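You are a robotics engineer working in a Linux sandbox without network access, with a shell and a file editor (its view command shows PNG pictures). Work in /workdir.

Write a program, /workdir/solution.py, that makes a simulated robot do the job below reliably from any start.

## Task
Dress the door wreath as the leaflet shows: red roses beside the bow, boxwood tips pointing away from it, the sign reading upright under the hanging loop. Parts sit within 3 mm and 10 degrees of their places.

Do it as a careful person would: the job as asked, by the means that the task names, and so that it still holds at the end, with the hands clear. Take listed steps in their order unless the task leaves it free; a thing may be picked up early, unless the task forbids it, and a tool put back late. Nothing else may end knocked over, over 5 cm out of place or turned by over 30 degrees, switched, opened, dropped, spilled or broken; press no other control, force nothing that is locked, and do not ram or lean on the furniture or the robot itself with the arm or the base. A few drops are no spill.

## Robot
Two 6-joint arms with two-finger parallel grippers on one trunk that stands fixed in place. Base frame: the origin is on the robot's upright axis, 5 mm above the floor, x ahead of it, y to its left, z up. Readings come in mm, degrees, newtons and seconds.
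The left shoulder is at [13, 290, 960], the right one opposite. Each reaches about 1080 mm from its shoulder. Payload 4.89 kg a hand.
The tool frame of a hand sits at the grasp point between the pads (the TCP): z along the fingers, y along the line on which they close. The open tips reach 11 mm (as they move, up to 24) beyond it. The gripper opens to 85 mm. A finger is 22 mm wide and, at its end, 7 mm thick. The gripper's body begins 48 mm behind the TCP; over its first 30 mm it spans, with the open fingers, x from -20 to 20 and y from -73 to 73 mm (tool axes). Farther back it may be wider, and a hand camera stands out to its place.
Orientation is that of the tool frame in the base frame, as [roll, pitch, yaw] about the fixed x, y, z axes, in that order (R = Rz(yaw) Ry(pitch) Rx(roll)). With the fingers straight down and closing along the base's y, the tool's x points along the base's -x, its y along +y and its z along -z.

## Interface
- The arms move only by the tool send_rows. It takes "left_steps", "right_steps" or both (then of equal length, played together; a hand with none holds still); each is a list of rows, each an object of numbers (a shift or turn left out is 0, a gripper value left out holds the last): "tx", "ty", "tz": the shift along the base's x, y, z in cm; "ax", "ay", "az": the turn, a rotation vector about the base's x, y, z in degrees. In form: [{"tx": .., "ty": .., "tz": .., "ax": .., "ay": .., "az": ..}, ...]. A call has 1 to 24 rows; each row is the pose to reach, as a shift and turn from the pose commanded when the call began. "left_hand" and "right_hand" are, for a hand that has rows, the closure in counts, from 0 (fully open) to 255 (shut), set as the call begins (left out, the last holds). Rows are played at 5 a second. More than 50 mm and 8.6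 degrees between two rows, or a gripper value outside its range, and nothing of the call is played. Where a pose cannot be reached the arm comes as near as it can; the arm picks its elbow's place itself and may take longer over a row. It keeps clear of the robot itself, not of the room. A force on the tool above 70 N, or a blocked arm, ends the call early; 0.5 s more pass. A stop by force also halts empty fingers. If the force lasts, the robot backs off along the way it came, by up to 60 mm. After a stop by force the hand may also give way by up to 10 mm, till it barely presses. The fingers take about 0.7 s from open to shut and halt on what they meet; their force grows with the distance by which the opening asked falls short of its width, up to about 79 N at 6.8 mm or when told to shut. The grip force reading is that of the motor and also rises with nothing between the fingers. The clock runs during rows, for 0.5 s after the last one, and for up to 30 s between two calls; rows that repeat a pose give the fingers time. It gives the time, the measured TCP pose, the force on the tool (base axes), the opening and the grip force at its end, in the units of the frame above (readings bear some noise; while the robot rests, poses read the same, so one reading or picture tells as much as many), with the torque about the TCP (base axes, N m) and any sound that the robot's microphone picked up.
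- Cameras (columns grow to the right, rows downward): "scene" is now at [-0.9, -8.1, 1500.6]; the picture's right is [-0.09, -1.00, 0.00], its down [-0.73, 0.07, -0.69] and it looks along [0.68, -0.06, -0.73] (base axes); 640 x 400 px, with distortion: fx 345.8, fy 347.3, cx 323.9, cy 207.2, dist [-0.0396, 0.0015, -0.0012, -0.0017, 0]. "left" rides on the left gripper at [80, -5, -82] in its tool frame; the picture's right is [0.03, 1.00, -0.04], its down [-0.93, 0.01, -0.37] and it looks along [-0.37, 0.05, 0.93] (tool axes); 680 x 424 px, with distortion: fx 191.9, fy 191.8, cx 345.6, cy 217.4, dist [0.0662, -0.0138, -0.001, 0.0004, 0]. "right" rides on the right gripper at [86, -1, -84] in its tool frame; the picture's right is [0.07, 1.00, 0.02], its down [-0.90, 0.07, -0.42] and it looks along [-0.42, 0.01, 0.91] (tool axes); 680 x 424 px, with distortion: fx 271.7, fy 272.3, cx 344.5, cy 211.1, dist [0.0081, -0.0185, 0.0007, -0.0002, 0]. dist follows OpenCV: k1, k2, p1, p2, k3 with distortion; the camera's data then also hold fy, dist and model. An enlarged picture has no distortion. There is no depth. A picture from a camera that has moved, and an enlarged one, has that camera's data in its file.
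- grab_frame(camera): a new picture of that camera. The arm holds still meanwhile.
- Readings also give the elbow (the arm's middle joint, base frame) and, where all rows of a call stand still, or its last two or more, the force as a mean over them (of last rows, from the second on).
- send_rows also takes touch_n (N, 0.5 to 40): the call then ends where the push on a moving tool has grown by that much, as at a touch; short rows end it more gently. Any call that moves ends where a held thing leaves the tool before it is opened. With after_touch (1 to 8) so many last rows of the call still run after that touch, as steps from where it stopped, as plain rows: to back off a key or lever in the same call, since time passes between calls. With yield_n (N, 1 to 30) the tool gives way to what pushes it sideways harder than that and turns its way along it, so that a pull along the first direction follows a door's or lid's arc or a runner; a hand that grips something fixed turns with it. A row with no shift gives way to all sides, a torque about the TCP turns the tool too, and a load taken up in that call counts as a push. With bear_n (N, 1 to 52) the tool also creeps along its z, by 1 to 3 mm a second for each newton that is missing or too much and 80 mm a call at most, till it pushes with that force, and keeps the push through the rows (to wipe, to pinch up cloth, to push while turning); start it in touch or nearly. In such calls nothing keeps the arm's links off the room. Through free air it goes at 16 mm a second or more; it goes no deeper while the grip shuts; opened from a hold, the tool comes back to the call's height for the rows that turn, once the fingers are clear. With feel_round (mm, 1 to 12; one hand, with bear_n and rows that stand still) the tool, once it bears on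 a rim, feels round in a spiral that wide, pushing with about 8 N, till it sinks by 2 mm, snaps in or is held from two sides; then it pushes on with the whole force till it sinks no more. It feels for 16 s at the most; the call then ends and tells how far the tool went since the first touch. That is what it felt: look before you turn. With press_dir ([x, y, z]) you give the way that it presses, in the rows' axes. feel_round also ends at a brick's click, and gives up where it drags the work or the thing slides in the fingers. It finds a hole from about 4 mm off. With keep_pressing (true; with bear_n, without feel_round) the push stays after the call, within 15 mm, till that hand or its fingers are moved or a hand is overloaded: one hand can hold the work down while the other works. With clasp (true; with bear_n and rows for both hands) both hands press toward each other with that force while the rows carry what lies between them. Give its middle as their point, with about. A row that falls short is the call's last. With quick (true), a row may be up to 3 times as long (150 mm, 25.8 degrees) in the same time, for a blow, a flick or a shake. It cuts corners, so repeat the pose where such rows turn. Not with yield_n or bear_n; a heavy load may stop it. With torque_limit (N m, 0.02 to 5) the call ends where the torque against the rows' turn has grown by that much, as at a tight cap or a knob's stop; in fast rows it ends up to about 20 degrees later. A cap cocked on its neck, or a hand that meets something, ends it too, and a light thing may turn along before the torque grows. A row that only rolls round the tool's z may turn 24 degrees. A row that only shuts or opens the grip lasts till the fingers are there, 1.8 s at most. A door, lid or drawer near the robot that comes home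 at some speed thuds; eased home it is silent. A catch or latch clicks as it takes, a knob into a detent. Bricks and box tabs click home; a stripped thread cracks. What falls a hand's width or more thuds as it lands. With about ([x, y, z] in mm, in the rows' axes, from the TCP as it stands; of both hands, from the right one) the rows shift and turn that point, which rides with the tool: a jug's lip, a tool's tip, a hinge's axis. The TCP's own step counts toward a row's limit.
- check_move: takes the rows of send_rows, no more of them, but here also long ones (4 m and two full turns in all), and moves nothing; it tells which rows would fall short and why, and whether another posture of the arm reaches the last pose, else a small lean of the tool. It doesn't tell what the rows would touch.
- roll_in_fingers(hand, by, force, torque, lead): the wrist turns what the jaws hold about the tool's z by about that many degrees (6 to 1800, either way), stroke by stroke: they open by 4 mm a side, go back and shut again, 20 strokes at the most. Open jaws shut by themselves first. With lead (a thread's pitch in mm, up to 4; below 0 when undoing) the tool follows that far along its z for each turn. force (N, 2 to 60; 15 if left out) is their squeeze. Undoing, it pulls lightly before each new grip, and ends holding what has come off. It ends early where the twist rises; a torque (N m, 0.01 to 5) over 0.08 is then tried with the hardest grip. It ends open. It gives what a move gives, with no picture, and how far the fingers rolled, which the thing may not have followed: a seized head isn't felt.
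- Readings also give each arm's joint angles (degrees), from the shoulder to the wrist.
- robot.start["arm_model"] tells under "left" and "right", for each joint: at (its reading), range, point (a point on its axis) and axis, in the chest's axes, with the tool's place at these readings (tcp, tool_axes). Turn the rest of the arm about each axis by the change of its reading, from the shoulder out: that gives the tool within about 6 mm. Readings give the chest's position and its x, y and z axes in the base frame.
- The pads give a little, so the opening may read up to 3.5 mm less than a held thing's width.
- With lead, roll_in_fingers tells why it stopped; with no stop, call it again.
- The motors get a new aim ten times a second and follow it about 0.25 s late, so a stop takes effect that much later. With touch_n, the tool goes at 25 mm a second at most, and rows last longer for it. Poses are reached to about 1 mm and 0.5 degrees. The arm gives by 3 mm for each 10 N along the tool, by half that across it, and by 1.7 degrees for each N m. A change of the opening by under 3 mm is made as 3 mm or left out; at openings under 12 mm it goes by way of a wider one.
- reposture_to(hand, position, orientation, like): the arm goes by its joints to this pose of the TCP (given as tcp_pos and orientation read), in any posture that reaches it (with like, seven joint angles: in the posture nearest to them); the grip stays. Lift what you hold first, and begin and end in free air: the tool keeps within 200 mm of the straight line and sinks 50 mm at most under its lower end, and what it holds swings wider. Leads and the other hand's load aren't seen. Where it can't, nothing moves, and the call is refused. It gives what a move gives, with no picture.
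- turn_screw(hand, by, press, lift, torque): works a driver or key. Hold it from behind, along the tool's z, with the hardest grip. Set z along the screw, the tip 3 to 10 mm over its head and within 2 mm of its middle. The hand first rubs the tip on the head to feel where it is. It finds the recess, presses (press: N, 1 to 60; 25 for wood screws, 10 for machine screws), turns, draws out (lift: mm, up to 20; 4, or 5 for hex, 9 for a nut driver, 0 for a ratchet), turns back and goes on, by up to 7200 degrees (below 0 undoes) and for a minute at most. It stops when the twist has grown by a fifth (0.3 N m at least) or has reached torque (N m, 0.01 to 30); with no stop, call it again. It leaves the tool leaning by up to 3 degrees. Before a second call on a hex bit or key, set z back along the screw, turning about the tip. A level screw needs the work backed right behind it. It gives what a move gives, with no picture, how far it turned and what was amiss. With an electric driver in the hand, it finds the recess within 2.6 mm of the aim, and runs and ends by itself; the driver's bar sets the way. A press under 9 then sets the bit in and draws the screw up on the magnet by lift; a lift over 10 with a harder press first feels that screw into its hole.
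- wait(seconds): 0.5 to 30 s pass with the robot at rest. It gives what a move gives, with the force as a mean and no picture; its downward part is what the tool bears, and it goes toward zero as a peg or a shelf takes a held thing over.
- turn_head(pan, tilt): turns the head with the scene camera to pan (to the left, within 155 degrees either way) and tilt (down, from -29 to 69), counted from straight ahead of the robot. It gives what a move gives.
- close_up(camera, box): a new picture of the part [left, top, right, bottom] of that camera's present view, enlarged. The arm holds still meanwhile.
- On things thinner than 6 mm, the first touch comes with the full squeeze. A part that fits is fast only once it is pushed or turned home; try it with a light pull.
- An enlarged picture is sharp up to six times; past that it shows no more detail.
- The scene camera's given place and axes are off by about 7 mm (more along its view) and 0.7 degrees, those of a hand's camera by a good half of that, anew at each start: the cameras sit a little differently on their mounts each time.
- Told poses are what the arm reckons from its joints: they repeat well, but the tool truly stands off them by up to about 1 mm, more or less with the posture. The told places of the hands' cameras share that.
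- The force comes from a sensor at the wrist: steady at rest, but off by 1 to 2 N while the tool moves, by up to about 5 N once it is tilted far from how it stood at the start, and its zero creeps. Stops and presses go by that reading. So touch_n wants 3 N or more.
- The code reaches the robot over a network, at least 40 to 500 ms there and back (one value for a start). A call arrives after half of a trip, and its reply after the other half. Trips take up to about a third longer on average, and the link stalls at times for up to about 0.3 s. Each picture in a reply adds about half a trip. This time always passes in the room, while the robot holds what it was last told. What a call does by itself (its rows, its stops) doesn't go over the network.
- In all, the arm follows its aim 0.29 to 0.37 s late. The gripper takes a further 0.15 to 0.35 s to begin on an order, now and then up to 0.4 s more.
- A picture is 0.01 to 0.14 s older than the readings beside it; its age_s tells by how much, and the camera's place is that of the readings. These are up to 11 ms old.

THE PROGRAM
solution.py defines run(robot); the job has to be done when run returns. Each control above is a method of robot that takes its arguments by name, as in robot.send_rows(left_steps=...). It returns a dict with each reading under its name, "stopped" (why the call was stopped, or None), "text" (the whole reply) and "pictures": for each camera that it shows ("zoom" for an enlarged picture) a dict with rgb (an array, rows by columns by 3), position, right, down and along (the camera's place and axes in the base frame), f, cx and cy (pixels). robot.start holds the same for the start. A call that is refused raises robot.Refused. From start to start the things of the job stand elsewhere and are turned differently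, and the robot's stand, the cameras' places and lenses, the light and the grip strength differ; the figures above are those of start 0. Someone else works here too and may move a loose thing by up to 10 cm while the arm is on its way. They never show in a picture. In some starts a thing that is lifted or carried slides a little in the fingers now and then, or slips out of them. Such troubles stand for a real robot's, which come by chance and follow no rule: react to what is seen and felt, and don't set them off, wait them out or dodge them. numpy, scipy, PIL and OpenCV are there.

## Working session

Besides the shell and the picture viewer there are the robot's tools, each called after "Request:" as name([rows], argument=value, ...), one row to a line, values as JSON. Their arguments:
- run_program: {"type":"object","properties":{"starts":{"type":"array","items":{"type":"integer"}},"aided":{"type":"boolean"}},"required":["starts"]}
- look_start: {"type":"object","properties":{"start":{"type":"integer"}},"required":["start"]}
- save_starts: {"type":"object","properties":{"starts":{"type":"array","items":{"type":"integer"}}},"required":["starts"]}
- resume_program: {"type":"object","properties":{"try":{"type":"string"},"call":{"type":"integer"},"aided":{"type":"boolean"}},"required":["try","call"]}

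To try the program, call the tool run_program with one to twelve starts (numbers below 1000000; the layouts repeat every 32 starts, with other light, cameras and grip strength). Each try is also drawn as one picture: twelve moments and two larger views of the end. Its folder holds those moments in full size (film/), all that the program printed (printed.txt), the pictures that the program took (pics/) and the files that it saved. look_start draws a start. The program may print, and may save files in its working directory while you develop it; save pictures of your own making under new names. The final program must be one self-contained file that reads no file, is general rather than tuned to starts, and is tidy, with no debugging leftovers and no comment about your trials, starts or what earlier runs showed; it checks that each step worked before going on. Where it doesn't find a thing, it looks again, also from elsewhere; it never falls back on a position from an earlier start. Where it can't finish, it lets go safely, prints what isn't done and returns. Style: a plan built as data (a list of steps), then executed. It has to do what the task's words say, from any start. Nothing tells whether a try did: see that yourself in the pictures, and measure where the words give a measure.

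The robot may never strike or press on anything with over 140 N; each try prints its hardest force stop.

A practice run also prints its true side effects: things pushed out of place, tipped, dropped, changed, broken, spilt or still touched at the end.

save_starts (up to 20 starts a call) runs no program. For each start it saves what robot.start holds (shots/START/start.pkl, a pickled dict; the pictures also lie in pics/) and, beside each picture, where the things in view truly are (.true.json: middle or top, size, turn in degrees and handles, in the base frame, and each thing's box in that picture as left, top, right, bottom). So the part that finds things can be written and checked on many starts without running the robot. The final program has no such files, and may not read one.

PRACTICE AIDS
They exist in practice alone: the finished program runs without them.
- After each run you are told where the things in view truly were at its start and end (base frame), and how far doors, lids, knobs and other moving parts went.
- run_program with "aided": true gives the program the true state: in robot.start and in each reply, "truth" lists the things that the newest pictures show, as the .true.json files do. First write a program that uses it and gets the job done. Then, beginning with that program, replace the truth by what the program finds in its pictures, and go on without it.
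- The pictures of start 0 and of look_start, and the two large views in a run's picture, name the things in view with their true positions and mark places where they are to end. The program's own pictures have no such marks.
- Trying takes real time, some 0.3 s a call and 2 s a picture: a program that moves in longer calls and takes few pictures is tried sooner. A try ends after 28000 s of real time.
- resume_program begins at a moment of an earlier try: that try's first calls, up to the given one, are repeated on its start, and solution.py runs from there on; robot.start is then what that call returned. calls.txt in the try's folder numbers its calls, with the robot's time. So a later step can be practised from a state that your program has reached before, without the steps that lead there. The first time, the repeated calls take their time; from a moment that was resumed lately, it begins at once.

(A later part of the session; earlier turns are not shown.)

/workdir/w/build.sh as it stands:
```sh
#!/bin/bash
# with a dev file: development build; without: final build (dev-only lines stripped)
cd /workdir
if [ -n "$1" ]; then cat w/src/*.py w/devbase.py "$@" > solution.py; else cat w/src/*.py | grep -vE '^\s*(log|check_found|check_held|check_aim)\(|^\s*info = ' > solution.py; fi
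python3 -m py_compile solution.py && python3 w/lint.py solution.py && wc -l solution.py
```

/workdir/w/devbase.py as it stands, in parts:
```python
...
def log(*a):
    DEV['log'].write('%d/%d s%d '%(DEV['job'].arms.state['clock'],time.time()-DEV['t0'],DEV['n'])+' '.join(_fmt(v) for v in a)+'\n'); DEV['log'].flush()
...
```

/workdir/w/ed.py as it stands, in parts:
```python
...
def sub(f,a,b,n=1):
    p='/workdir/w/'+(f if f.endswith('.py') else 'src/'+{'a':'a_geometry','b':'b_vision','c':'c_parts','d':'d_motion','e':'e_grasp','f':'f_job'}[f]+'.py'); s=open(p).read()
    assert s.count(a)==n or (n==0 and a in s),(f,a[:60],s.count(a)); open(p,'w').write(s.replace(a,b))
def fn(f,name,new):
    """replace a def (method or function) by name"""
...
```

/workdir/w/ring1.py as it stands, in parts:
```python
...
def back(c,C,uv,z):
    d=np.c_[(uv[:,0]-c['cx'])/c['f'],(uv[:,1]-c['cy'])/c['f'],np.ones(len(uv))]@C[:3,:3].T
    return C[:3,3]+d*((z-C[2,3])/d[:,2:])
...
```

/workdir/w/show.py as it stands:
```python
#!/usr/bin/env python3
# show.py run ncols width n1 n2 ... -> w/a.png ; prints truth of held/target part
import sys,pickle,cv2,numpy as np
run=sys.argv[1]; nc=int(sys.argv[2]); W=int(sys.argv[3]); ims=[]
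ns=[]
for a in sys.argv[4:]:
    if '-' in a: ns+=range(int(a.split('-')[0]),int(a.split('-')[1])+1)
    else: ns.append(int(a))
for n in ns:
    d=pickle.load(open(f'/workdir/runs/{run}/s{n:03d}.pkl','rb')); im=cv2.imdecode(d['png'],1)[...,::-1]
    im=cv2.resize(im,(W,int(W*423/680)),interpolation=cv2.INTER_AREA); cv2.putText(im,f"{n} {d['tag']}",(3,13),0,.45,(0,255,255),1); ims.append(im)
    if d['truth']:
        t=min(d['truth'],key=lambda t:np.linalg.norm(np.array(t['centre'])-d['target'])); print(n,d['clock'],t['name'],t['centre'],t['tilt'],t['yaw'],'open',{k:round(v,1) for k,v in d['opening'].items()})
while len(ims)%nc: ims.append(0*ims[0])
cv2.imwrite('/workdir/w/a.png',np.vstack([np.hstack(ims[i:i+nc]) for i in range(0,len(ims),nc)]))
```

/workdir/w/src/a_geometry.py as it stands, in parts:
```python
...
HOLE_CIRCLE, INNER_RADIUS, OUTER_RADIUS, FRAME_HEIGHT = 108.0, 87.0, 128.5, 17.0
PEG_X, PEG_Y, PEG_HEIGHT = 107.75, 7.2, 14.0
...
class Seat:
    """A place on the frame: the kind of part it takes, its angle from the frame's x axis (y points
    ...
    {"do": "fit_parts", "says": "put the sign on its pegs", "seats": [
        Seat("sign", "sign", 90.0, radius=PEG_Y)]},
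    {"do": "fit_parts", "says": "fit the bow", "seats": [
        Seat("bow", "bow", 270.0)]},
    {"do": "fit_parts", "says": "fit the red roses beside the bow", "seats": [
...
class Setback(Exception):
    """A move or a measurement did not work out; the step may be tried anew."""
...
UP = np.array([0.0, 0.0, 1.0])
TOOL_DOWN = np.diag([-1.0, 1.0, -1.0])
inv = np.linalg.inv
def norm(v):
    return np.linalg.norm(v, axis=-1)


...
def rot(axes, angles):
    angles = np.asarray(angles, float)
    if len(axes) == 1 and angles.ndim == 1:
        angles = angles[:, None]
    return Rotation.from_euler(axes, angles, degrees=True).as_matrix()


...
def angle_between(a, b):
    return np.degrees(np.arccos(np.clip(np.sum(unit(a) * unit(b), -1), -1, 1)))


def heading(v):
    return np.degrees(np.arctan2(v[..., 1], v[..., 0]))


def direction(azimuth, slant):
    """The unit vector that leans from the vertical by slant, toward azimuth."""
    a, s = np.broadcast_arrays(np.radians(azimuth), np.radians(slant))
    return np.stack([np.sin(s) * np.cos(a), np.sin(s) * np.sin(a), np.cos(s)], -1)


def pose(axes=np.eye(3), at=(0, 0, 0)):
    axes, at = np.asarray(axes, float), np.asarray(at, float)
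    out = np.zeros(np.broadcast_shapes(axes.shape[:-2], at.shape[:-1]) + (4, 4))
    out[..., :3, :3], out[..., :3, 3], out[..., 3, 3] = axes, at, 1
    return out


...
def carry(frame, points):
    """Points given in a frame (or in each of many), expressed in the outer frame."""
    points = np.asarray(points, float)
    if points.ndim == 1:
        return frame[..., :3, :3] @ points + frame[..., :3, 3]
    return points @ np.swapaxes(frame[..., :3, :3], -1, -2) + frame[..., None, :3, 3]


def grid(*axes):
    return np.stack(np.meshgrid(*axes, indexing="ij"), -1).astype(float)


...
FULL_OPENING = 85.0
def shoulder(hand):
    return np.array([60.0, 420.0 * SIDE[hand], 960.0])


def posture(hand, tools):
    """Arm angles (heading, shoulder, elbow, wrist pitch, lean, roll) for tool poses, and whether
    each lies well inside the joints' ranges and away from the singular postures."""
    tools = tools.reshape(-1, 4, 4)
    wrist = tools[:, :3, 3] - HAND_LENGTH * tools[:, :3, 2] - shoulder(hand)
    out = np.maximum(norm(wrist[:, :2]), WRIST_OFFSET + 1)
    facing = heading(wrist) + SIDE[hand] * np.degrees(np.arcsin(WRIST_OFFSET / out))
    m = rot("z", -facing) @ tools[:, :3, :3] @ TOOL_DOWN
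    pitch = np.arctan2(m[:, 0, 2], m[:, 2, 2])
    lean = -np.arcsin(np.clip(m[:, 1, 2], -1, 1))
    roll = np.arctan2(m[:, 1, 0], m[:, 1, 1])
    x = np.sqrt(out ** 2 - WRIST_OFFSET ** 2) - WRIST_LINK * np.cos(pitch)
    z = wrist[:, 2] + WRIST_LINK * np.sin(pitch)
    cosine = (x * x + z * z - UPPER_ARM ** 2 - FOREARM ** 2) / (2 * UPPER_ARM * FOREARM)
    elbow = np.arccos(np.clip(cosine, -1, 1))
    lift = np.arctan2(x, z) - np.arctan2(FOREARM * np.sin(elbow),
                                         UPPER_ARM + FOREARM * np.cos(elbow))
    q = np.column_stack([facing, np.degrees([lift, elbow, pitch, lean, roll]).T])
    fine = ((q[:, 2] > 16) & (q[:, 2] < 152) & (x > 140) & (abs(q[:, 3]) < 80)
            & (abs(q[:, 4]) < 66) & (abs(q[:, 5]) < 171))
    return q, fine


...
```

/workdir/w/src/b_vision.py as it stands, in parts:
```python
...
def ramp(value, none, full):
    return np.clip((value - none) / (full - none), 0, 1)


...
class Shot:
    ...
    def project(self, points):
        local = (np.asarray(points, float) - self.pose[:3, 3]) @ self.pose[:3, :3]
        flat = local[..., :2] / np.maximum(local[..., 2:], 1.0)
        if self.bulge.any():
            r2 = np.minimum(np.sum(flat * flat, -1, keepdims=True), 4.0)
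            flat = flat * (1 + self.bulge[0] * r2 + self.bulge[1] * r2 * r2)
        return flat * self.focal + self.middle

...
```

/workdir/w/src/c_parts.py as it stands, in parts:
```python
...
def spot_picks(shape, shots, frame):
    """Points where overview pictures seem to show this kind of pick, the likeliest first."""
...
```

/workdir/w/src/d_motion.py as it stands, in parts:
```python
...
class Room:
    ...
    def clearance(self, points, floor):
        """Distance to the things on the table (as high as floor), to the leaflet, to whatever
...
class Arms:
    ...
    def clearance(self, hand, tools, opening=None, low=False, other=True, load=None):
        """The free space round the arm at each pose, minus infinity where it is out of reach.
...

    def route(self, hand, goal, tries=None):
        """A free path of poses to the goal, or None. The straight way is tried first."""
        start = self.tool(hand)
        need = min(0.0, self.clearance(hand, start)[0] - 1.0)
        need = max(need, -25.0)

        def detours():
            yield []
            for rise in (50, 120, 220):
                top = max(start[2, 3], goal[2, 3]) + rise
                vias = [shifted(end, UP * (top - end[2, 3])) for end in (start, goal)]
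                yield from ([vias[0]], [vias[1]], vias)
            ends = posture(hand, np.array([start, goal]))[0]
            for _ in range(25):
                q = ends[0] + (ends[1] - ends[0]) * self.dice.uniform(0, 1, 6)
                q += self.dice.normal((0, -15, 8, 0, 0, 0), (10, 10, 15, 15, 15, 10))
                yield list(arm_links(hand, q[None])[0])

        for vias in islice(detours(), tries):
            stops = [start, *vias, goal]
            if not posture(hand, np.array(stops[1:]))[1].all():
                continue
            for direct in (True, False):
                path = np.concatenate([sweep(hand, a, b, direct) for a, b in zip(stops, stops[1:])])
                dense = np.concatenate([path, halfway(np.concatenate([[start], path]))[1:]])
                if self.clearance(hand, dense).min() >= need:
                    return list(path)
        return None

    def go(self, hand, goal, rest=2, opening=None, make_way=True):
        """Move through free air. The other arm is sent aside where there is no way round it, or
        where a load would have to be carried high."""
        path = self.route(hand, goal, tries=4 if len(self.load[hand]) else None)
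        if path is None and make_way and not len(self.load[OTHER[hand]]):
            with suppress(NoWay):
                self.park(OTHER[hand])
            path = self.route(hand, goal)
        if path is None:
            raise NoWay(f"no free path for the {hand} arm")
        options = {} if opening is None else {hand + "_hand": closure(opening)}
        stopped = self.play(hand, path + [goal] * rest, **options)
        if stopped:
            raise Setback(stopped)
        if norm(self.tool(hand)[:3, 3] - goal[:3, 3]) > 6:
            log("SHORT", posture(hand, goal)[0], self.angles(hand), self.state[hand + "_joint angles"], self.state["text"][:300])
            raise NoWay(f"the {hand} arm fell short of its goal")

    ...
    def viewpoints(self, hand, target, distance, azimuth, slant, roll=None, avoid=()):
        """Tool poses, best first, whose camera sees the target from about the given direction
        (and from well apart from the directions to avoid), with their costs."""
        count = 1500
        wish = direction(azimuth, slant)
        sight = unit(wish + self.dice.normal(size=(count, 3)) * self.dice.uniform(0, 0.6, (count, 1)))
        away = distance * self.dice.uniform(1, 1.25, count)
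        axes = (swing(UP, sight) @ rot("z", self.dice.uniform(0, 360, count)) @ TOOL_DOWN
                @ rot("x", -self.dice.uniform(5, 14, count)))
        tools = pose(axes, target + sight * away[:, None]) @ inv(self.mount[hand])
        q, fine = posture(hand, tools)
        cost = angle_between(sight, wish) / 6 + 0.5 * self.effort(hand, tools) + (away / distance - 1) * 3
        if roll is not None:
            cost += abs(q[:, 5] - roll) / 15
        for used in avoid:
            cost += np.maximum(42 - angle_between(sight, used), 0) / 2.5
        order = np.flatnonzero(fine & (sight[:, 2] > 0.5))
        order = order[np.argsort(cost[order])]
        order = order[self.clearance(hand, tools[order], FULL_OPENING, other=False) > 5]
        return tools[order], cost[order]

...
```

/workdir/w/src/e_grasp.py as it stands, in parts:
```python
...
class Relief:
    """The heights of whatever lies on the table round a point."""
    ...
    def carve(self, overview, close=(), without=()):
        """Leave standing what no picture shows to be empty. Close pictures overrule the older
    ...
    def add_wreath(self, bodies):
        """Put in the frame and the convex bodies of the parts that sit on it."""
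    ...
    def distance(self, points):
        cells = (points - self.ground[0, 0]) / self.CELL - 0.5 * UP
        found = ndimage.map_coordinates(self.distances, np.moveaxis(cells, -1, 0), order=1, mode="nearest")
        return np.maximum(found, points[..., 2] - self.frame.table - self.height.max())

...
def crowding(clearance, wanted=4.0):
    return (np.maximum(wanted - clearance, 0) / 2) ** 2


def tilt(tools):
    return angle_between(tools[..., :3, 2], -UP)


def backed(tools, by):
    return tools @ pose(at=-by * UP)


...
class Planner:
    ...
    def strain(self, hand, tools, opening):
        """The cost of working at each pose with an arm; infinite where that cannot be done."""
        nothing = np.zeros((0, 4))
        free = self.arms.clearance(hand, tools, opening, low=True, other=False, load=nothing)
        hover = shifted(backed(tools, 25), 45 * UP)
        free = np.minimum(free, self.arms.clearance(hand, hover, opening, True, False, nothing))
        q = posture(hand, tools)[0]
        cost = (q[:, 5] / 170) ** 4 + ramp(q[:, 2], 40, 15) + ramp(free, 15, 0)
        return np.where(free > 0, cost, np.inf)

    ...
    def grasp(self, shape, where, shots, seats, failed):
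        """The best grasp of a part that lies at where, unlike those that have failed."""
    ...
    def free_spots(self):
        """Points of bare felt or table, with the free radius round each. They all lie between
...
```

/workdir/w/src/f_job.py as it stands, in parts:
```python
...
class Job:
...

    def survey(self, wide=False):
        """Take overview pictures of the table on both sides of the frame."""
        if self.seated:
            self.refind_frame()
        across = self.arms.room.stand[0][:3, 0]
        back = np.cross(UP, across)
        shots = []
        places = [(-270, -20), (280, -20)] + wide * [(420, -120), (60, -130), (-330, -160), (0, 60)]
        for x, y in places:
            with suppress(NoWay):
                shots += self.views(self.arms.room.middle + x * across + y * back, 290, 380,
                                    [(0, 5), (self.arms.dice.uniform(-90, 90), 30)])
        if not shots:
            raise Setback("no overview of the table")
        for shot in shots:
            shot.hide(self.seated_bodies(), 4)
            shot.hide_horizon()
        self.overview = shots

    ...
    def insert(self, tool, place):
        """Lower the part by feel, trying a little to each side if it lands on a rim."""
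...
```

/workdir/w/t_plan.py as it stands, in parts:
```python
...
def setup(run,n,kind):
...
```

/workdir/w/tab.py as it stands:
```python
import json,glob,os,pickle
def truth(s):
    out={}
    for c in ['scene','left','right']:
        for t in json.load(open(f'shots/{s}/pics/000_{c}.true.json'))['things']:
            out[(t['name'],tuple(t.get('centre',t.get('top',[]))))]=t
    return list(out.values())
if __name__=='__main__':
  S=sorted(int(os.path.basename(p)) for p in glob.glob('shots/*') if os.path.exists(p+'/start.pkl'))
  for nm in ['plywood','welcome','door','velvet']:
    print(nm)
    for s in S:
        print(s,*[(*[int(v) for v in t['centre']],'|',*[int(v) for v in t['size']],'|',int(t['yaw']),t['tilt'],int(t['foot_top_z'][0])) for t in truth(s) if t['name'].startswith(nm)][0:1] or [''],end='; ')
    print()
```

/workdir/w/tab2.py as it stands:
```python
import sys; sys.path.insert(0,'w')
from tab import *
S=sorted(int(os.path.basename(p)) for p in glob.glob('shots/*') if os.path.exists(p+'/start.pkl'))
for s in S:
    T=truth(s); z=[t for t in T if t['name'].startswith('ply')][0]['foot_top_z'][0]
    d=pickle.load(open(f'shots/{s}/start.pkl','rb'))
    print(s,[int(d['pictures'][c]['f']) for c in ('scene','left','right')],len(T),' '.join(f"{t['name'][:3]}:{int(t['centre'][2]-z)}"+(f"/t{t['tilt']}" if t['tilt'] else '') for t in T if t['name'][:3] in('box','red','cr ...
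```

```bash
cd /workdir; w/lg 015_start59 0 282 | tail -40; export OMP_NUM_THREADS=1; python w/show.py 015_start59 4 340 40-47; cat w/t_plan.py
```

```text
70 s20 sign [482 123 764] 33 0 [98 96 96] [0 0 0] -55
70 s20 true found [0.5 0.1 -0.8] tilt 0 0 0
70 s20 grasp left 0.3 [0 7.1 0 0 2] tilt 0 hold 0 31.6 44.6 True [0 0]
81 s21 hover [1.4 0.7 0] [98 0]
86 s21 feel [-0.3 0.4 0.2] [0.1 0.1 0.2] None
90 s21 grip 31.6 32.1 20.6 [0.1 0.2 0]
93 s22 letters 87
93 s22 true held [-0.8 0.1 -1] tilt 0.6 0 -0.1
93 s22 seating sign 0 0.4
98 s23 seat [-0.4 -0.1 0] 0 9 [0 0 0]
104 s23 feel [0.5 0.3 0.5] [0.5 0.3 1.7] None
122 s26 sits sign [0.4 0.2 1] 0.8 100 [93 89 87]
122 s26 guess bow [895 -285 782]
137 s30 locate bow [928 -277 749] 99 [54 49.8 42.1 84] [9.6 1.3 0.5 3.2]
137 s30 guess bow [895 -425 771]
155 s34 locate bow [887 -415 767] 90 [88 84 80 55] [0 0.1 0.1 0]
155 s34 true found [-0.2 -0.1 -1] tilt 90 90 -0.1
155 s34 grasp right 30 [5 10.9 0 inf 48] tilt 4.6 hold 90 24.4 37.4 False [0 0]
167 s35 hover [0 -0.1 0] [85 0.2]
173 s35 feel [-0.1 -0.1 -0.1] [-0.1 0.8 0.8] None
178 s35 grip 24.4 14.8 12.8 [-0.1 1 0.3]
180 s35 rest 19.2 [625 -252 789] tilt 48 lean 42
190 s35 feel [-0.1 0 0.3] [1.6 -1.3 0.6] None
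194 s35 SETBACK the bow has to be taken another way
194 s35 guess bow [658 -254 772]
209 s39 locate bow [651 -257 761] 90 [80 74 88 54] [0.1 0.5 0.3 0]
209 s39 true found [-0.5 -0.6 -1.5] tilt 90 90 0.2
209 s39 grasp right 30 [5 12 0 inf 48] tilt 0.2 hold 90 24.4 37.4 False [49.5 49.5]
219 s40 hover [0.5 0.5 0] [60 0.6]
224 s40 feel [0 -0.3 -0.3] [-0.1 0.6 1.1] None
230 s40 grip 24.4 14.8 13.8 [-0.3 0.6 1.2]
233 s40 rest 19.2 [510 -62 784] tilt 48.3 lean 42.3
244 s40 feel [-0.6 -0.3 13.6] [-1.9 2.1 1.6] the force on the tool changed
248 s40 SETBACK the bow has to be taken another way
248 s40 guess bow [538 -75 783]
261 s44 locate bow [524 -82 767] 90 [74 87 84 47.1] [0.6 0 0 0]
261 s44 true found [-0.2 -0.2 -0.7] tilt 90 90 -0.3
261 s44 grasp left 30 [5 11.2 0 inf 48] tilt 4.4 hold 90 24.4 37.4 False [-65 26.8]
275 s45 hover [0.5 -0.1 0] [84 0.1]
280 s45 feel [0.5 0.3 -0.3] [0.1 -0.1 0.1] None
40 251.0 velvet bow pick [529.0, -79.0, 782.0] 90 -33.0 open {'left': 37.9, 'right': 85.0}
41 254.1 velvet bow pick [529.0, -79.0, 782.0] 90 -33.0 open {'left': 37.9, 'right': 85.0}
42 258.6 velvet bow pick [529.0, -79.0, 782.0] 90 -33.0 open {'left': 37.9, 'right': 85.0}
43 261.2 velvet bow pick [529.0, -79.0, 782.0] 90 -33.0 open {'left': 37.9, 'right': 85.0}
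44 275.1 velvet bow pick [529.0, -79.0, 782.0] 90 -33.0 open {'left': 37.9, 'right': 85.0}
45 306.8 velvet bow pick [431.0, 5.0, 786.0] 64 -100.0 open {'left': 85.0, 'right': 85.0}
46 310.6 velvet bow pick [431.0, 5.0, 786.0] 64 -100.0 open {'left': 85.0, 'right': 85.0}
47 313.9 velvet bow pick [431.0, 5.0, 786.0] 64 -100.0 open {'left': 85.0, 'right': 85.0}
# t_plan.py run n kind [rest] : re-plan the grasp for the examine group that starts at shot n
import sys; sys.path.insert(0,'/workdir/w')
import data; from data import *
class R0:
    start=pickle.load(open('/workdir/shots/0/start.pkl','rb'))
def setup(run,n,kind):
    S=L(run,n,3 if kind=='sign' else 4); d=S[-1].d; F=Frame(*d['frame']); sh=Shape(kind,F.scale); B=seated_of(S[0])
    for s in S: s.hide(B,2)
    O=[];i=n
    while i>0:
        i-=1; t=pickle.load(open(f'/workdir/runs/{run}/s{i:03d}.pkl','rb'))['tag']
        if t=='survey': O+=L(run,i)
        elif O: break
    for s in O: s.hide(seated_of(s),4); s.hide_horizon()
    A=Arms(R0); A.room=Room(F.middle,F.table); A.room.stand=d['stand']
    W=locate_pick(sh,S,pose(at=d['target']-sh.middle),F.table); seats=[t for t in HOLES if t.kind==kind and t.name not in d['seated']]
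    return S,F,sh,Planner(A,F,O,B),W,seats
def relief_image(rel,tool=None,opening=0,n=400):
    im=cv2.applyColorMap(np.uint8(np.clip(rel.height*4.5,0,255)),cv2.COLORMAP_TURBO)[40:121,40:121]; im=cv2.resize(im,(n,n),interpolation=cv2.INTER_NEAREST)
    if tool is not None:
        for p in (carry(tool,finger_points(opening)[:24])-rel.ground[40,40])/2.5+.5: cv2.circle(im,(int(p[1]*n/81),int(p[0]*n/81)),2,(255,255,255),-1)
    return im[::-1,::-1]
if __name__=='__main__':
    S,F,sh,P,W,seats=setup(sys.argv[1],int(sys.argv[2]),sys.argv[3]); t0=time.time()
    g=P.grasp(sh,W,S,seats,[]); log('time',time.time()-t0,g.lift)
    if len(sys.argv)>4: P.resting(g)
    rel=Relief(W[:3,3],F).carve(P.overview,S,sh.bodies(W)).add_wreath(P.seated)
    for s in S:
        for b in gripper_blocks(g.tool,g.opening)[:4]: cv2.polylines(s.rgb,[s.outline(b)],True,(255,255,255),1)
    cv2.imwrite('/workdir/w/a.png',np.hstack([overlay(s,sh,W,75,260) for s in S]+[relief_image(rel,g.tool,g.opening,260)]))
```

View /workdir/w/a.png

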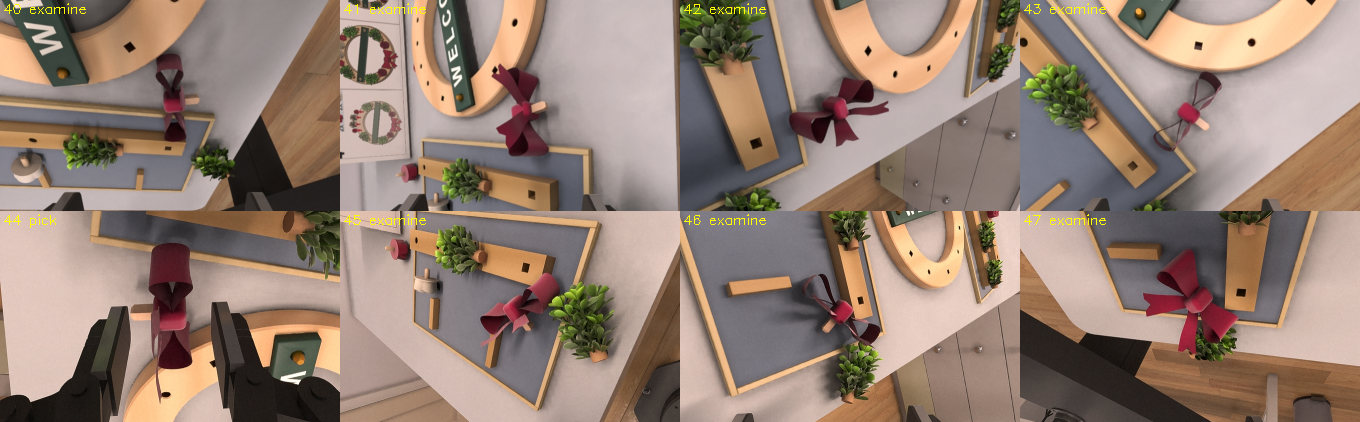

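```bash
cd /workdir; sed -n 1,150p w/src/c_parts.py
```

```text
# ------------------------------------------------------------------------------------ the parts


def turned(*profile, sides=16):
    """The corners of a solid of revolution about z, from (radius, height) pairs."""
    ring = direction((np.arange(sides) + 0.5) * 360 / sides, 90)
    return np.vstack([ring * radius + UP * height for radius, height in profile])


def block(xs, ys, zs):
    return np.array(list(product(xs, ys, zs)), float)


def stem(sides):
    radius = STEM_WIDTH / 2 / np.cos(np.pi / sides)
    return "wood", turned((radius, 0), (radius, 2 - STEM_LENGTH), (0.62 * radius, -STEM_LENGTH),
                          sides=sides)


def rose_pieces():
    return [("plain", turned((15.8, 0), (15.8, 1.2))), ("body", turned((15.5, 1.2), (17, 14))),
            ("curled", turned((17, 14), (14, 17), (4, 20))), stem(16)]


def berry_pieces():
    return [("body", turned((10, 2.5), (12.4, 6), (12.4, 9), (11.3, 16), (2.5, 22.5))),
            ("dark", turned((8.5, 0), (9.2, 2.5))), stem(16)]


def boxwood_pieces():
    sections = [(-21.5, -12, 12, 9, 17), (-9.5, -18, 21, 3, 20), (25, -22, 20, 1, 26),
                (33, -5, 3, 5, 14)]
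    leaves = [(x, y * wide, z) for x, right, left, low, top in sections for y in (right, left)
              for wide, z in ((0.8 + x / 200, low), (1, 0.57 * top), (0.58, top))]
    collar = turned((6, -29.5), (6, -21), sides=10)[:, ::-1] + 7.5 * UP
    return [("body", np.array(leaves)), ("wood", collar),
            ("dark", block((-27, 7), (-5.5, 5.5), (0, 3))), stem(4)]


def bow_pieces():
    loop = [(7, 11), (20, 17), (33, 24), (39, 21.5), (40.5, 12), (39, 2), (33, 0), (20, 4), (7, 9)]
    edges = [block([x], (-6 - 0.26 * x, 6 + 0.26 * x), [z]) for x, z in loop]
    half = [np.vstack(pair) for pair in zip(edges, edges[1:])]
    half.append(np.array([(1.5, -11, 4), (9, -8, 4), (35.5, -34.5, 3), (21, -44, 3)]))
    knot = np.vstack([block((-7.5, 7.5), (-8, 8), (2, 17.5)), block((-5, 5), (-10.5, 10.5), (2, 17.5)),
                      block((-5, 5), (-8, 8), (0, 19.5))])
    return [("body", knot), *[("body", piece * (side, 1, 1)) for piece in half for side in (1, -1)],
            stem(4)]


def sign_pieces():
    half = np.array([-0.5, 0.5])
    return [("body", block(SIGN_LENGTH * half, SIGN_WIDTH * half, (0, SIGN_THICKNESS)))]


@dataclass(frozen=True)
class Pinch:
    """A way to take a part: the point between the pads, the axis along which they close, the
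    part's width there, how far past the point the fingertips may go (best first), and a cost."""
    point: tuple
    axis: int
    width: float
    depths: tuple
    cost: float = 0.0


@dataclass(frozen=True)
class Kind:
    colour: str
    pieces: callable
    pinches: list
    middle: tuple = (0, 0, 10)
    round: bool = False
    soft: bool = False
    gaps: float = 2.0
    least_cover: float = 0.68
    upright_share: float = 0.98


ROSE = dict(pieces=rose_pieces, pinches=[Pinch((0, 0, 10), 1, 33.5, (7, 4, 1))], round=True,
            soft=True, least_cover=0.8)
KINDS = {
    "red": Kind("red", **ROSE),
    "cream": Kind("cream", **ROSE),
    "berry": Kind("red", berry_pieces, [Pinch((0, 0, 10), 1, 25.5, (8, 5.5, 3))], round=True,
                  gaps=8.0, upright_share=0.94),
    "boxwood": Kind("leaf", boxwood_pieces, [
        Pinch((6, 0, 10), 1, 46.5, (8, 5, 2)), Pinch((16, 0, 10), 1, 47, (8, 5, 2), 0.7),
        Pinch((1.5, 0, 9), 0, 63, (7, 4), 3),
        *[Pinch((21, y, 12), 2, 25, (8, 4), 6) for y in (-8, 8)]], middle=(7, 0, 11.5)),
    "bow": Kind("red", bow_pieces, [
        Pinch((0, 0, 12), 1, 21, (6.5, 4, 2)),
        *[Pinch((x, 0, 12), 2, 24, (4, 0), 5) for x in (-30, 30)]], middle=(0, -6, 10), soft=True),
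    "sign": Kind("paint", sign_pieces, [
        Pinch((x, 0, 4), 1, SIGN_WIDTH, (6, 4, 2), (x / 25) ** 2) for x in range(-48, 49, 12)],
        middle=(0, 0, 4), upright_share=0.99),
}


class Shape:
    """A kind of part at the kit's scale, as convex pieces. The origin is the point that comes to
    lie on the frame (the root of a pick's stem), and z points up from there."""

    def __init__(self, name, scale):
        self.name, self.kind, self.scale = name, KINDS[name], scale
        self.pieces = [(material, scale * corners) for material, corners in self.kind.pieces()]
        self.corners = np.vstack([corners for _, corners in self.pieces])
        self.middle = scale * np.array(self.kind.middle)
        self.radius = norm(self.corners - self.middle).max()

    def bodies(self, where):
        return [carry(where, corners) for _, corners in self.pieces]

    def balls(self, where):
        """Small balls (x, y, z, radius) spread over the part."""
        ends = self.corners[np.argmax(self.corners @ block(*[(-1, 0, 1)] * 3).T, axis=0)]
        ends = np.unique(np.round(ends / 8), axis=0) * 8
        points = np.vstack([ends, (ends[:, :1] * (0.5, 0, 0))[abs(ends[:, 0]) > 60], self.middle])
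        return np.column_stack([carry(where, points), np.full(len(points), 7.0)])

    def layer(self, shot, density):
        """How much each pixel looks like the part's body."""
        colours = shot.colours
        if self.name == "sign":
            return cv2.morphologyEx(cv2.medianBlur(colours["paint"], 5), cv2.MORPH_CLOSE,
                                    disc(min(9 * density, 30)))
        if self.name == "boxwood":
            return np.maximum(colours["leaf"], 0.7 * colours["dark"])
        return colours[self.kind.colour]

    def blobs(self, shot, density):
        """Patches of the part's colour, with their gaps filled."""
        return cv2.morphologyEx(shot.colours[self.kind.colour], cv2.MORPH_CLOSE,
                                disc(min(self.kind.gaps * density, 25)))


def climb(merit, steps, tries):
    """Maximise a function near zero; the rows of steps span the first trials."""
    simplex = np.vstack([np.zeros(len(steps)), np.eye(len(steps))])
    best = minimize(lambda v: -merit(v @ steps), simplex[0], method="Nelder-Mead", options={
        "initial_simplex": simplex, "maxfev": tries, "xatol": 0.02, "fatol": np.inf})
    return -best.fun, best.x @ steps


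class Match:
    """Scores poses of a shape by drawing it over the colours of several pictures, each cut down
    to the surroundings of some points. With squash, the shape is that much narrower along y."""
    MATERIALS = (None, "body", "curled", "plain", "wood", "dark")
```

```bash
cd /workdir; grep -n "guess berry" runs/015_start37/log.txt | head -1; w/lg 015_start37 0 2000 'SETBACK|berr|grasp .*False|rest' | tail -50
```

```text
110:843/821 s139 guess berry [1097 -368 776]
843 s139 guess berry [1097 -368 776]
857 s143 locate berry [1100 -367 764] 0 [89 87 90 98] [0 0 0 0]
867 s144 SETBACK the berry is no longer where it was seen
867 s144 guess berry [1100 -367 775]
886 s148 locate berry [1135 -416 764] 92 [78 78 79 77] [0 0 0 0]
886 s148 SETBACK no way to take the berry
886 s148 guess berry [1097 -368 776]
901 s152 locate berry [1135 -416 764] 90 [80 78 79 77] [0 0 0 0]
901 s152 SETBACK no way to take the berry
901 s152 guess berry [1097 -368 776]
918 s156 locate berry [1135 -416 764] 93 [77 75 78 76] [0 0 0 0]
918 s156 SETBACK no way to take the berry
918 s156 guess berry [1097 -368 776]
934 s160 locate berry [1135 -416 764] 91 [78 77 76 75] [0 0 0 0]
934 s160 SETBACK no way to take the berry
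934 s160 guess berry [1097 -368 776]
950 s164 locate berry [1135 -417 763] 87 [76 77 78 71] [0 0 0 0]
950 s164 SETBACK no way to take the berry
950 s164 STEP SETBACK no way to take the berry
950 s164 guess berry [1097 -368 776]
965 s168 locate berry [1135 -416 764] 90 [78 78 80 77] [0 0 0 0]
965 s168 SETBACK no way to take the berry
965 s168 guess berry [1097 -368 776]
983 s172 locate berry [1135 -416 763] 93 [79 76 78 75] [0 0 0 0]
983 s172 SETBACK no way to take the berry
983 s172 guess berry [1097 -368 776]
998 s176 locate berry [1135 -417 763] 84 [77 76 76 73] [0 0 0 0]
998 s176 SETBACK no way to take the berry
998 s176 guess berry [1097 -368 776]
1013 s180 locate berry [1135 -416 764] 89 [77 75 76 77] [0 0 0 0]
1013 s180 SETBACK no way to take the berry
1013 s180 guess berry [1097 -368 776]
1029 s184 locate berry [1135 -416 764] 94 [76 79 75 75] [0 0 0 0]
1029 s184 SETBACK no way to take the berry
1029 s184 guess berry [1097 -368 776]
1044 s188 locate berry [1135 -416 764] 93 [78 78 78 76] [0 0 0 0]
1044 s188 SETBACK no way to take the berry
1044 s188 STEP SETBACK no way to take the berry
```

```bash
cd /workdir; export OMP_NUM_THREADS=1 OPENBLAS_NUM_THREADS=1; cat > w/t_spots.py <<'E'
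import sys; sys.path.insert(0,'/workdir/w')
from t_plan import *
S,F,sh,P,W,seats=setup(sys.argv[1],int(sys.argv[2]),sys.argv[3])
sp=P.free_spots(); ims=[]
for s in P.overview[::2]:
    im=s.rgb[...,::-1].copy()
    for p,r in sp:
        u=s.project(p); cv2.circle(im,(int(u[0]),int(u[1])),max(1,int((r-20)/6)),(0,0,255) if p[2]-F.table<3 else (0,255,255),-1)
    ims.append(im)
cv2.imwrite('/workdir/w/a.png',np.hstack(ims))
print(sorted([(round(r),*np.round(p)) for p,r in sp],reverse=True)[:5])
E
python w/t_spots.py 015_start59 40 bow | cut -c1-400; python w/tab2.py 2>/dev/null | grep -i bow | cut -c1-160 | head -12
```

```text
locate bow [524 -82 767] 90 [74 87 84 47.1] [0.6 0.0 0.0 0.0]
[(42, np.float64(523.0), np.float64(-104.0), np.float64(745.0)), (40, np.float64(673.0), np.float64(-269.0), np.float64(745.0)), (35, np.float64(703.0), np.float64(76.0), np.float64(745.0)), (35, np.float64(688.0), np.float64(-269.0), np.float64(745.0)), (32, np.float64(538.0), np.float64(-74.0), np.float64(745.0))]
```

View /workdir/w/a.png

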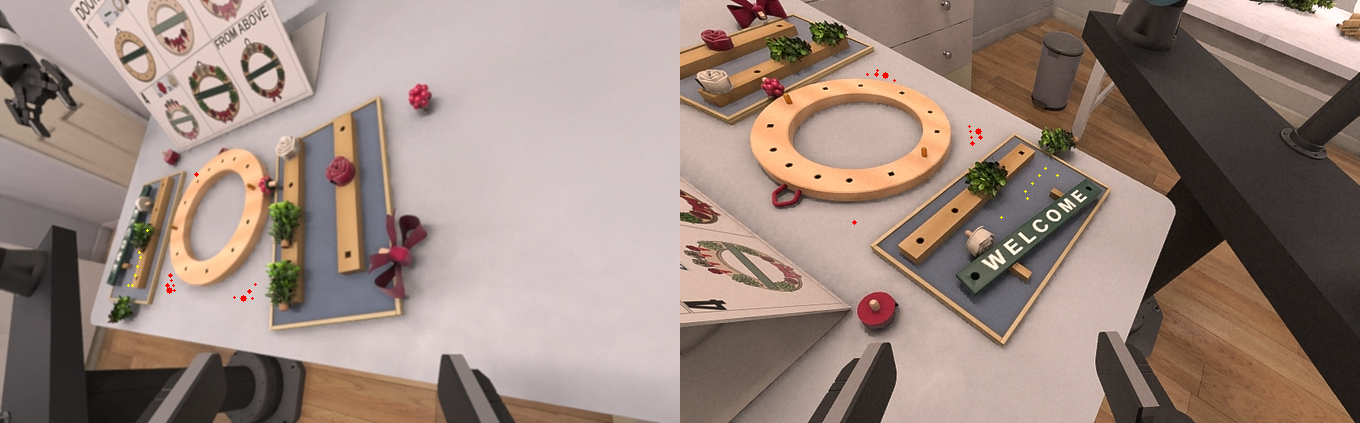

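```bash
cd /workdir/w; cat ed.py; cat > /tmp/e.py <<'E'
from ed import *
sub('d','def route(self, hand, goal, tries=None):','def route(self, hand, goal, opening, tries=None):')
sub('d','''        need = min(0.0, self.clearance(hand, start)[0] - 1.0)
        need = max(need, -25.0)
''','''        need = np.clip(self.clearance(hand, start, opening)[0] - 1.0, -25.0, 0.0)
''')
sub('d','if self.clearance(hand, dense).min() >= need:','if self.clearance(hand, dense, opening).min() >= need:')
sub('d','self.route(hand, goal, tries=4 if','self.route(hand, goal, opening, tries=4 if')
sub('d','path = self.route(hand, goal)\n','path = self.route(hand, goal, opening)\n')
sub('c','''    soft: bool = False
''','''    soft: bool = False
    topples: bool = False
''')
sub('c','''for x in (-30, 30)]], middle=(0, -6, 10), soft=True),''','''for x in (-30, 30)]],
        middle=(0, -6, 10), soft=True, topples=True),''')
fn('e','resting','''    def level_rests(self, grasp, axes):
        """For the best free spots: their drawback, and tool poses that set the part down there."""
        hand, shape, here = grasp.hand, grasp.shape, self.arms.tool(grasp.hand)[:3, 3]

        def drawback(spot):
            point, radius = spot
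            return (abs(norm((point - shoulder(hand))[:2]) - 600) / 100 + norm(point - here) / 300
                    + 8 * ramp(radius, shape.radius + 45, shape.radius - 15))

        middle = axes @ carry(grasp.held, shape.middle)
        lowest = (carry(grasp.held, shape.corners) @ axes[:, 2].T).min(0)
        spots = sorted(self.free_spots(), key=drawback)
        while spots:
            point = spots[0][0]
            yield drawback(spots[0]), pose(axes, point - np.column_stack([middle[:, :2], lowest]))
            spots = [spot for spot in spots if norm(spot[0] - point) > 70]

    def perches(self, grasp, axes):
        """Tool poses that set a leaning part's low side on the frame's inner edge. Its stem hangs
        free there, so that it settles upright instead of toppling back."""
        shape = grasp.shape
        head = carry(grasp.held, shape.corners[shape.corners[:, 2] >= 0])
        root, lowest = axes @ grasp.held[:3, 3], (head @ axes[:, 2].T).min(0)
        outward = direction(heading(axes @ grasp.held[:3, 2]), 90)
        edge = self.frame.middle + (self.frame.scale * INNER_RADIUS - 4) * outward
        return pose(axes, edge - np.column_stack([root[:, :2], lowest]))

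    def resting(self, grasp):
        """A tool pose that sets the held part down, as upright as can be."""
        turns = grid(np.arange(0, 360, 20), np.arange(-66, 67, 4), np.arange(-54, 55, 6))
        axes = rot("ZYX", turns.reshape(-1, 3)) @ TOOL_DOWN
        cost = angle_between(axes @ grasp.held[:3, 2], UP) / 4 + (tilt(pose(axes)) / 40) ** 2
        keep = np.argsort(cost)[:3000]
        axes, cost = axes[keep], cost[keep]
        places, options = list(islice(self.level_rests(grasp, axes), 3)), []
        if grasp.shape.kind.topples:
            places.append((20 * abs(axes[:, 2] @ grasp.held[:3, 0]) - 10, self.perches(grasp, axes)))
        for drawback, tools in places:
            relief = Relief(tools[:, :3, 3].mean(0), self.frame)
            relief.carve(self.overview).add_wreath(self.seated)
            rises = np.array([0, 3, 7])
            tools = (pose(at=rises[:, None, None] * UP) @ tools).reshape(-1, 4, 4)
            total = (cost + drawback + 0.6 * rises[:, None]).ravel()
            free = relief.clearance(tools, min(grasp.width + 8, FULL_OPENING))
            total += np.where(free > 0, crowding(free, 3), np.inf)
            total += crowding(relief.distance(carry(tools @ grasp.held, grasp.shape.corners)).min(1), -2)
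            total += self.strain(grasp.hand, tools, grasp.width)
            options.append((total.min(), tools[np.argmin(total)]))
        total, tool = min(options, key=itemgetter(0), default=(np.inf, None))
        if not np.isfinite(total):
            raise Setback("no free spot to lay the part on")
        log("rest", total, carry(inv(self.frame.pose), (tool @ grasp.held)[:3, 3]), "tilt", tilt(tool), "lean", angle_between((tool @ grasp.held)[:3, 2], UP))
        return tool
''')
sub('a','''        Seat("sign", "sign", 90.0, radius=PEG_Y)]},
''','''        Seat("sign", "sign", 90.0, radius=PEG_Y)]},
    {"do": "survey", "says": "look over the loose parts"},
''')
sub('f','def survey(self, wide=False):','def survey(self, step=None, wide=False):')
E
python /tmp/e.py; cd ..; w/build.sh w/dev_full.py; export OMP_NUM_THREADS=1 OPENBLAS_NUM_THREADS=1; time python w/t_plan.py 015_start59 30 bow rest; grep -n "" runs/015_start59/calls.txt | sed -n '1,3p;60,75p' | cut -c1-120; cat w/devbase.py w/dev_full.py
```

```text
import re
def sub(f,a,b,n=1):
    p='/workdir/w/'+(f if f.endswith('.py') else 'src/'+{'a':'a_geometry','b':'b_vision','c':'c_parts','d':'d_motion','e':'e_grasp','f':'f_job'}[f]+'.py'); s=open(p).read()
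    assert s.count(a)==n or (n==0 and a in s),(f,a[:60],s.count(a)); open(p,'w').write(s.replace(a,b))
def fn(f,name,new):
    """replace a def (method or function) by name"""
    p='/workdir/w/src/'+{'a':'a_geometry','b':'b_vision','c':'c_parts','d':'d_motion','e':'e_grasp','f':'f_job'}[f]+'.py'; L=open(p).read().split('\n')
    I=[i for i,l in enumerate(L) if re.match(r'\s*def '+name+r'\(',l)]; assert len(I)==1,(name,I); i=I[0]; ind=len(L[i])-len(L[i].lstrip()); j=i+1
    while j<len(L) and (not L[j].strip() or len(L[j])-len(L[j].lstrip())>ind): j+=1
    k=j
    while not L[k-1].strip(): k-=1
    open(p,'w').write('\n'.join(L[:i]+new.strip('\n').split('\n')+L[k:] if new else L[:i]+L[j:]))
2244 solution.py
locate bow [887 -415 767] 90 [88 84 80 55] [0.0 0.1 0.1 0.0]
grasp right 30.0 [5.0 10.9 0.0 inf 48.0] tilt 4.6 hold 90 24.4 37.4 False [0.0 0.0]
time 1.0 [[0.0 0.0 3.0] [0.0 0.0 6.0] [0.0 0.0 19.5] [0.0 0.0 33.0] [0.0 0.0 46.5] [0.0 0.0 60]]
rest 19.2 [625 -252 789] tilt 48.0 lean 42.0
1:1 2.7 s send_rows
2:2 2.8 s close_up
3:3 4.9 s send_rows
60:60 111.2 s send_rows
61:61 111.3 s close_up
62:62 115.5 s send_rows
63:63 115.6 s close_up
64:64 119.6 s send_rows
65:65 122.9 s send_rows
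66:66 122.9 s close_up
67:67 127.3 s send_rows
68:68 127.4 s close_up
69:69 131.2 s send_rows
70:70 131.3 s close_up
71:71 134.7 s send_rows
72:72 134.8 s close_up
73:73 137.2 s send_rows
74:74 137.3 s close_up
75:75 144.8 s send_rows

# ---- development only
import pickle, time, traceback
np.set_printoptions(precision=1, suppress=True, linewidth=170)
DEV = dict(n=0, tag='', truth=None, pics=0, t0=time.time(), log=open('log.txt','w'), brief=[])
def _fmt(v):
    if isinstance(v,str) and v.startswith('stopped in'): return v.split(':',1)[1][:30]
    if isinstance(v,(tuple,list)) or isinstance(v,np.ndarray) and v.ndim: return '['+' '.join(_fmt(x) for x in v)+']'
    if isinstance(v,(float,np.floating,np.ndarray)): return ('%.0f' if abs(v)>=50 else '%.1f')%v
    return str(v)
def log(*a):
    DEV['log'].write('%d/%d s%d '%(DEV['job'].arms.state['clock'],time.time()-DEV['t0'],DEV['n'])+' '.join(_fmt(v) for v in a)+'\n'); DEV['log'].flush()
_shoot = Arms.shoot
def dev_shoot(self, hand, target, radius, holder=None):
    shot = _shoot(self, hand, target, radius, holder); job=DEV['job']; png=lambda im:cv2.imencode('.png', im)[1]
    d = dict(camera=hand, png=png(shot.rgb), hidden=png(shot.hidden), screened=png(shot.screened), told=shot.told, pose=shot.pose, focal=shot.focal, middle=shot.middle,
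             tools={h: self.tool(h) for h in SIDE}, opening={h: self.opening(h) for h in SIDE}, target=target, truth=DEV['truth'], holder=holder,
             frame=None if job.frame is None else (job.frame.pose, job.frame.scale), tag=[f.name for f in traceback.extract_stack() if hasattr(Job,f.name) and f.name not in('views','__init__')][-1], clock=self.state['clock'],
             tint=(shot.tint.grey,shot.tint.wood), stand=self.room.stand if self.room else None, seated=[s.name for s in job.seated],
             grasp=job.grasp and dict(name=job.grasp.shape.name,held=job.grasp.held,width=job.grasp.width,hand=job.grasp.hand))
    pickle.dump(d, open(f"s{DEV['n']:03d}.pkl", 'wb')); DEV['n'] += 1
    return shot
Arms.shoot = dev_shoot
_init = Job.__init__
def dev_init(self, robot):
    DEV['job'] = self; _init(self, robot)
Job.__init__ = dev_init
class Timeout(BaseException): pass
class Spy:
    def __init__(s, robot): s._r = robot; s.start = robot.start; s.Refused = robot.Refused; s.calls = 0
    def __getattr__(s, name):
        def call(**kw):
            s.calls += 1
            if time.time()-DEV['t0']>LIMIT: raise Timeout()
            r = getattr(s._r, name)(**kw); DEV['truth'] = r.get('truth')
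            if r.get('stopped') and 'touch_n' not in kw: log('stopped',r['stopped'],[r[h+'_tcp_pos'] for h in SIDE if h+'_steps' in kw])
            for k,v in r.items():
                if 'sound' in k or 'microphone' in k: log('SOUND',k,v)
            return r
        return call
_BOX=dict(red=(0,0,3),cream=(0,0,3),berry=(0,0,4.7),boxwood=(1.5,0,5.5),bow=(0,-14,5),sign=(0,0,3.9))
def _cmp(tag,shape,where):
    if not DEV['truth']: return
    c=carry(where,shape.scale*np.array(_BOX[shape.name])); T=[t for t in DEV['truth'] if shape.name in t['name']]
    if T:
        t=min(T,key=lambda t:norm(c-t['centre'])); log('  true',tag,c-t['centre'],'tilt',angle_between(where[:3,2],UP),t['tilt'],'' if shape.kind.round else (heading(where[:3,0])-t['yaw']+180)%360-180)
def check_found(shape,where): _cmp('found',shape,where)
def check_held(job): _cmp('held',job.grasp.shape,job.arms.tool(job.grasp.hand)@job.grasp.held)
def check_aim(job,place): pass
LIMIT=2400
_run=run
def run(robot):
    try: _run(Spy(robot))
    except Timeout: print('TIMEOUT')
    except Exception: print(traceback.format_exc()[-900:])
    print('seated',len(DEV['job'].seated),'real',int(time.time()-DEV['t0']),'cpu',int(time.process_time()),'pics',DEV['n'])
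Traceback (most recent call last):
  File "/tmp/e.py", line 1, in <module>
    from ed import *
ModuleNotFoundError: No module named 'ed'

real	0m8.277s
user	0m7.860s
sys	0m0.381s
```

```bash
cd /workdir; cat > w/env.sh <<'E'
export OMP_NUM_THREADS=1 OPENBLAS_NUM_THREADS=1 PYTHONPATH=/workdir/w; cd /workdir
E
. w/env.sh; python /tmp/e.py;  w/build.sh w/dev_full.py; time python w/t_plan.py 015_start59 30 bow rest | tail -1; python w/t_plan.py 015_start37 144 berry | tail -2; python w/show.py 015_start37 4 340 139 143 144 147
```

```text
2264 solution.pyTraceback (most recent call last):
  File "/workdir/w/t_plan.py", line 3, in <module>
    import data; from data import *
    ^^^^^^^^^^^
  File "/workdir/w/data.py", line 2, in <module>
    for _f in sorted(glob.glob('/workdir/w/src/*.py')): exec(compile(open(_f).read(),_f,'exec'))
                                                        ~~~~^^^^^^^^^^^^^^^^^^^^^^^^^^^^^^^^^^^^
  File "/workdir/w/src/a_geometry.py", line 15, in <module>
    import cv2
ModuleNotFoundError: No module named 'cv2'

real	0m0.065s
user	0m0.054s
sys	0m0.008s
Traceback (most recent call last):
  File "/workdir/w/t_plan.py", line 3, in <module>
    import data; from data import *
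    ^^^^^^^^^^^
  File "/workdir/w/data.py", line 2, in <module>
    for _f in sorted(glob.glob('/workdir/w/src/*.py')): exec(compile(open(_f).read(),_f,'exec'))
                                                        ~~~~^^^^^^^^^^^^^^^^^^^^^^^^^^^^^^^^^^^^
  File "/workdir/w/src/a_geometry.py", line 15, in <module>
    import cv2
ModuleNotFoundError: No module named 'cv2'
Traceback (most recent call last):
  File "/workdir/w/show.py", line 3, in <module>
    import sys,pickle,cv2,numpy as np
ModuleNotFoundError: No module named 'cv2'
```

View /workdir/w/a.png

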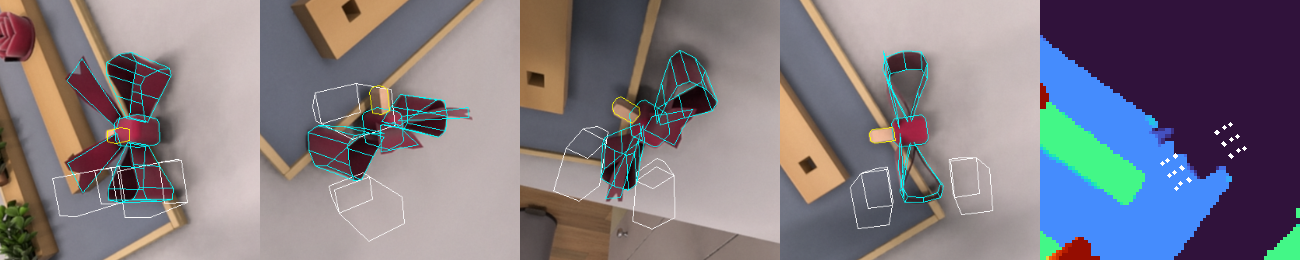

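```bash
cd /workdir; cat > w/env.sh <<'E'
export OMP_NUM_THREADS=1 OPENBLAS_NUM_THREADS=1 PYTHONPATH=$PYTHONPATH:/workdir/w; cd /workdir
E
. w/env.sh; time python w/t_plan.py 015_start59 30 bow rest | tail -1; python w/show.py 015_start37 4 340 139 143 144 147
```

```text
rest 2.6 [65 -54 11.6] tilt 54 lean 36.0
139 848.1 berry pick [1100.0, -367.0, 770.0] 0 -11.0 open {'left': 85.0, 'right': 84.8}
143 867.9 berry pick [1138.0, -420.0, 764.0] 90 40.0 open {'left': 85.0, 'right': 40.0}
144 876.3 berry pick [1138.0, -420.0, 764.0] 90 40.0 open {'left': 85.0, 'right': 85.0}
147 886.2 berry pick [1138.0, -420.0, 764.0] 90 40.0 open {'left': 85.0, 'right': 85.0}
real	0m9.739s
user	0m9.193s
sys	0m0.401s
```

View /workdir/w/a.png

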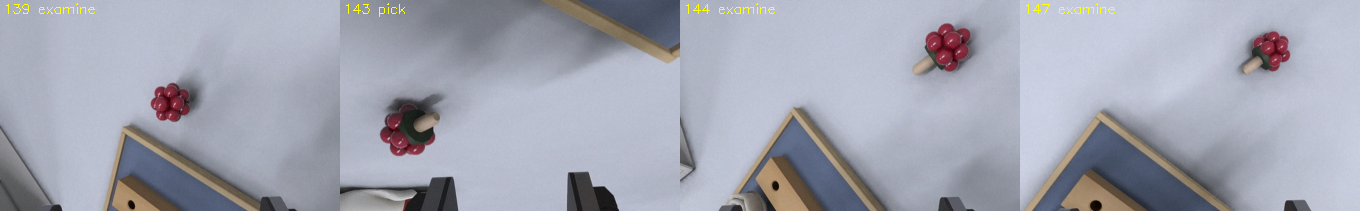

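```bash
. /workdir/w/env.sh; cat > /tmp/e.py <<'E'
from ed import *
sub('a','(q[:, 2] > 16)','(q[:, 2] > 7)')
sub('d','order = np.flatnonzero(fine & (sight[:, 2] > 0.5))','order = np.flatnonzero(fine & (q[:, 2] > 20) & (sight[:, 2] > 0.5))')
sub('e','cost = (q[:, 5] / 170) ** 4 + ramp(q[:, 2], 40, 15) + ramp(free, 15, 0)','cost = (q[:, 5] / 170) ** 4 + 6 * ramp(q[:, 2], 45, 5) ** 4 + ramp(free, 15, 0)')
E
python /tmp/e.py; python w/t_plan.py 015_start37 144 berry 2>&1 | tail -2 | cut -c1-200; cat > /tmp/t.py <<'E'
from t_plan import *
S,F,sh,P,W,seats=setup('015_start37',144,'berry')
G=spot_picks(sh,P.overview,F); print([carry(g,sh.middle).round() for g in G])
c=carry(W,sh.middle)
ax=rot('ZYZ',grid(np.arange(0,360,5),np.arange(30,75,2),[0]).reshape(-1,3))@TOOL_DOWN
for back in (15,20):
    T=backed(pose(ax,c),back); q,f=posture('right',T); i=np.argmax(q[:,2]); print(back,q[i].round(),tilt(T[i]).round(),heading(T[i,:3,2]).round(),heading(W[:3,2]).round())
E
python /tmp/t.py
```

```text
    raise Setback(f"no way to take the {shape.name}")
data.Setback: no way to take the berry
locate berry [1135 -416 764] 92 [78 78 79 77] [0.0 0.0 0.0 0.0]
[array([733., 120., 765.]), array([1097., -368.,  776.]), array([ 997., -396.,  765.]), array([ 917., -492.,  788.]), array([869., -24., 765.])]
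15 [  -9.   95.   11.  -58.    8. -175.] 58.0 -0.0 -48.0
20 [  -9.   92.   17.  -58.    8. -175.] 58.0 -0.0 -48.0
```

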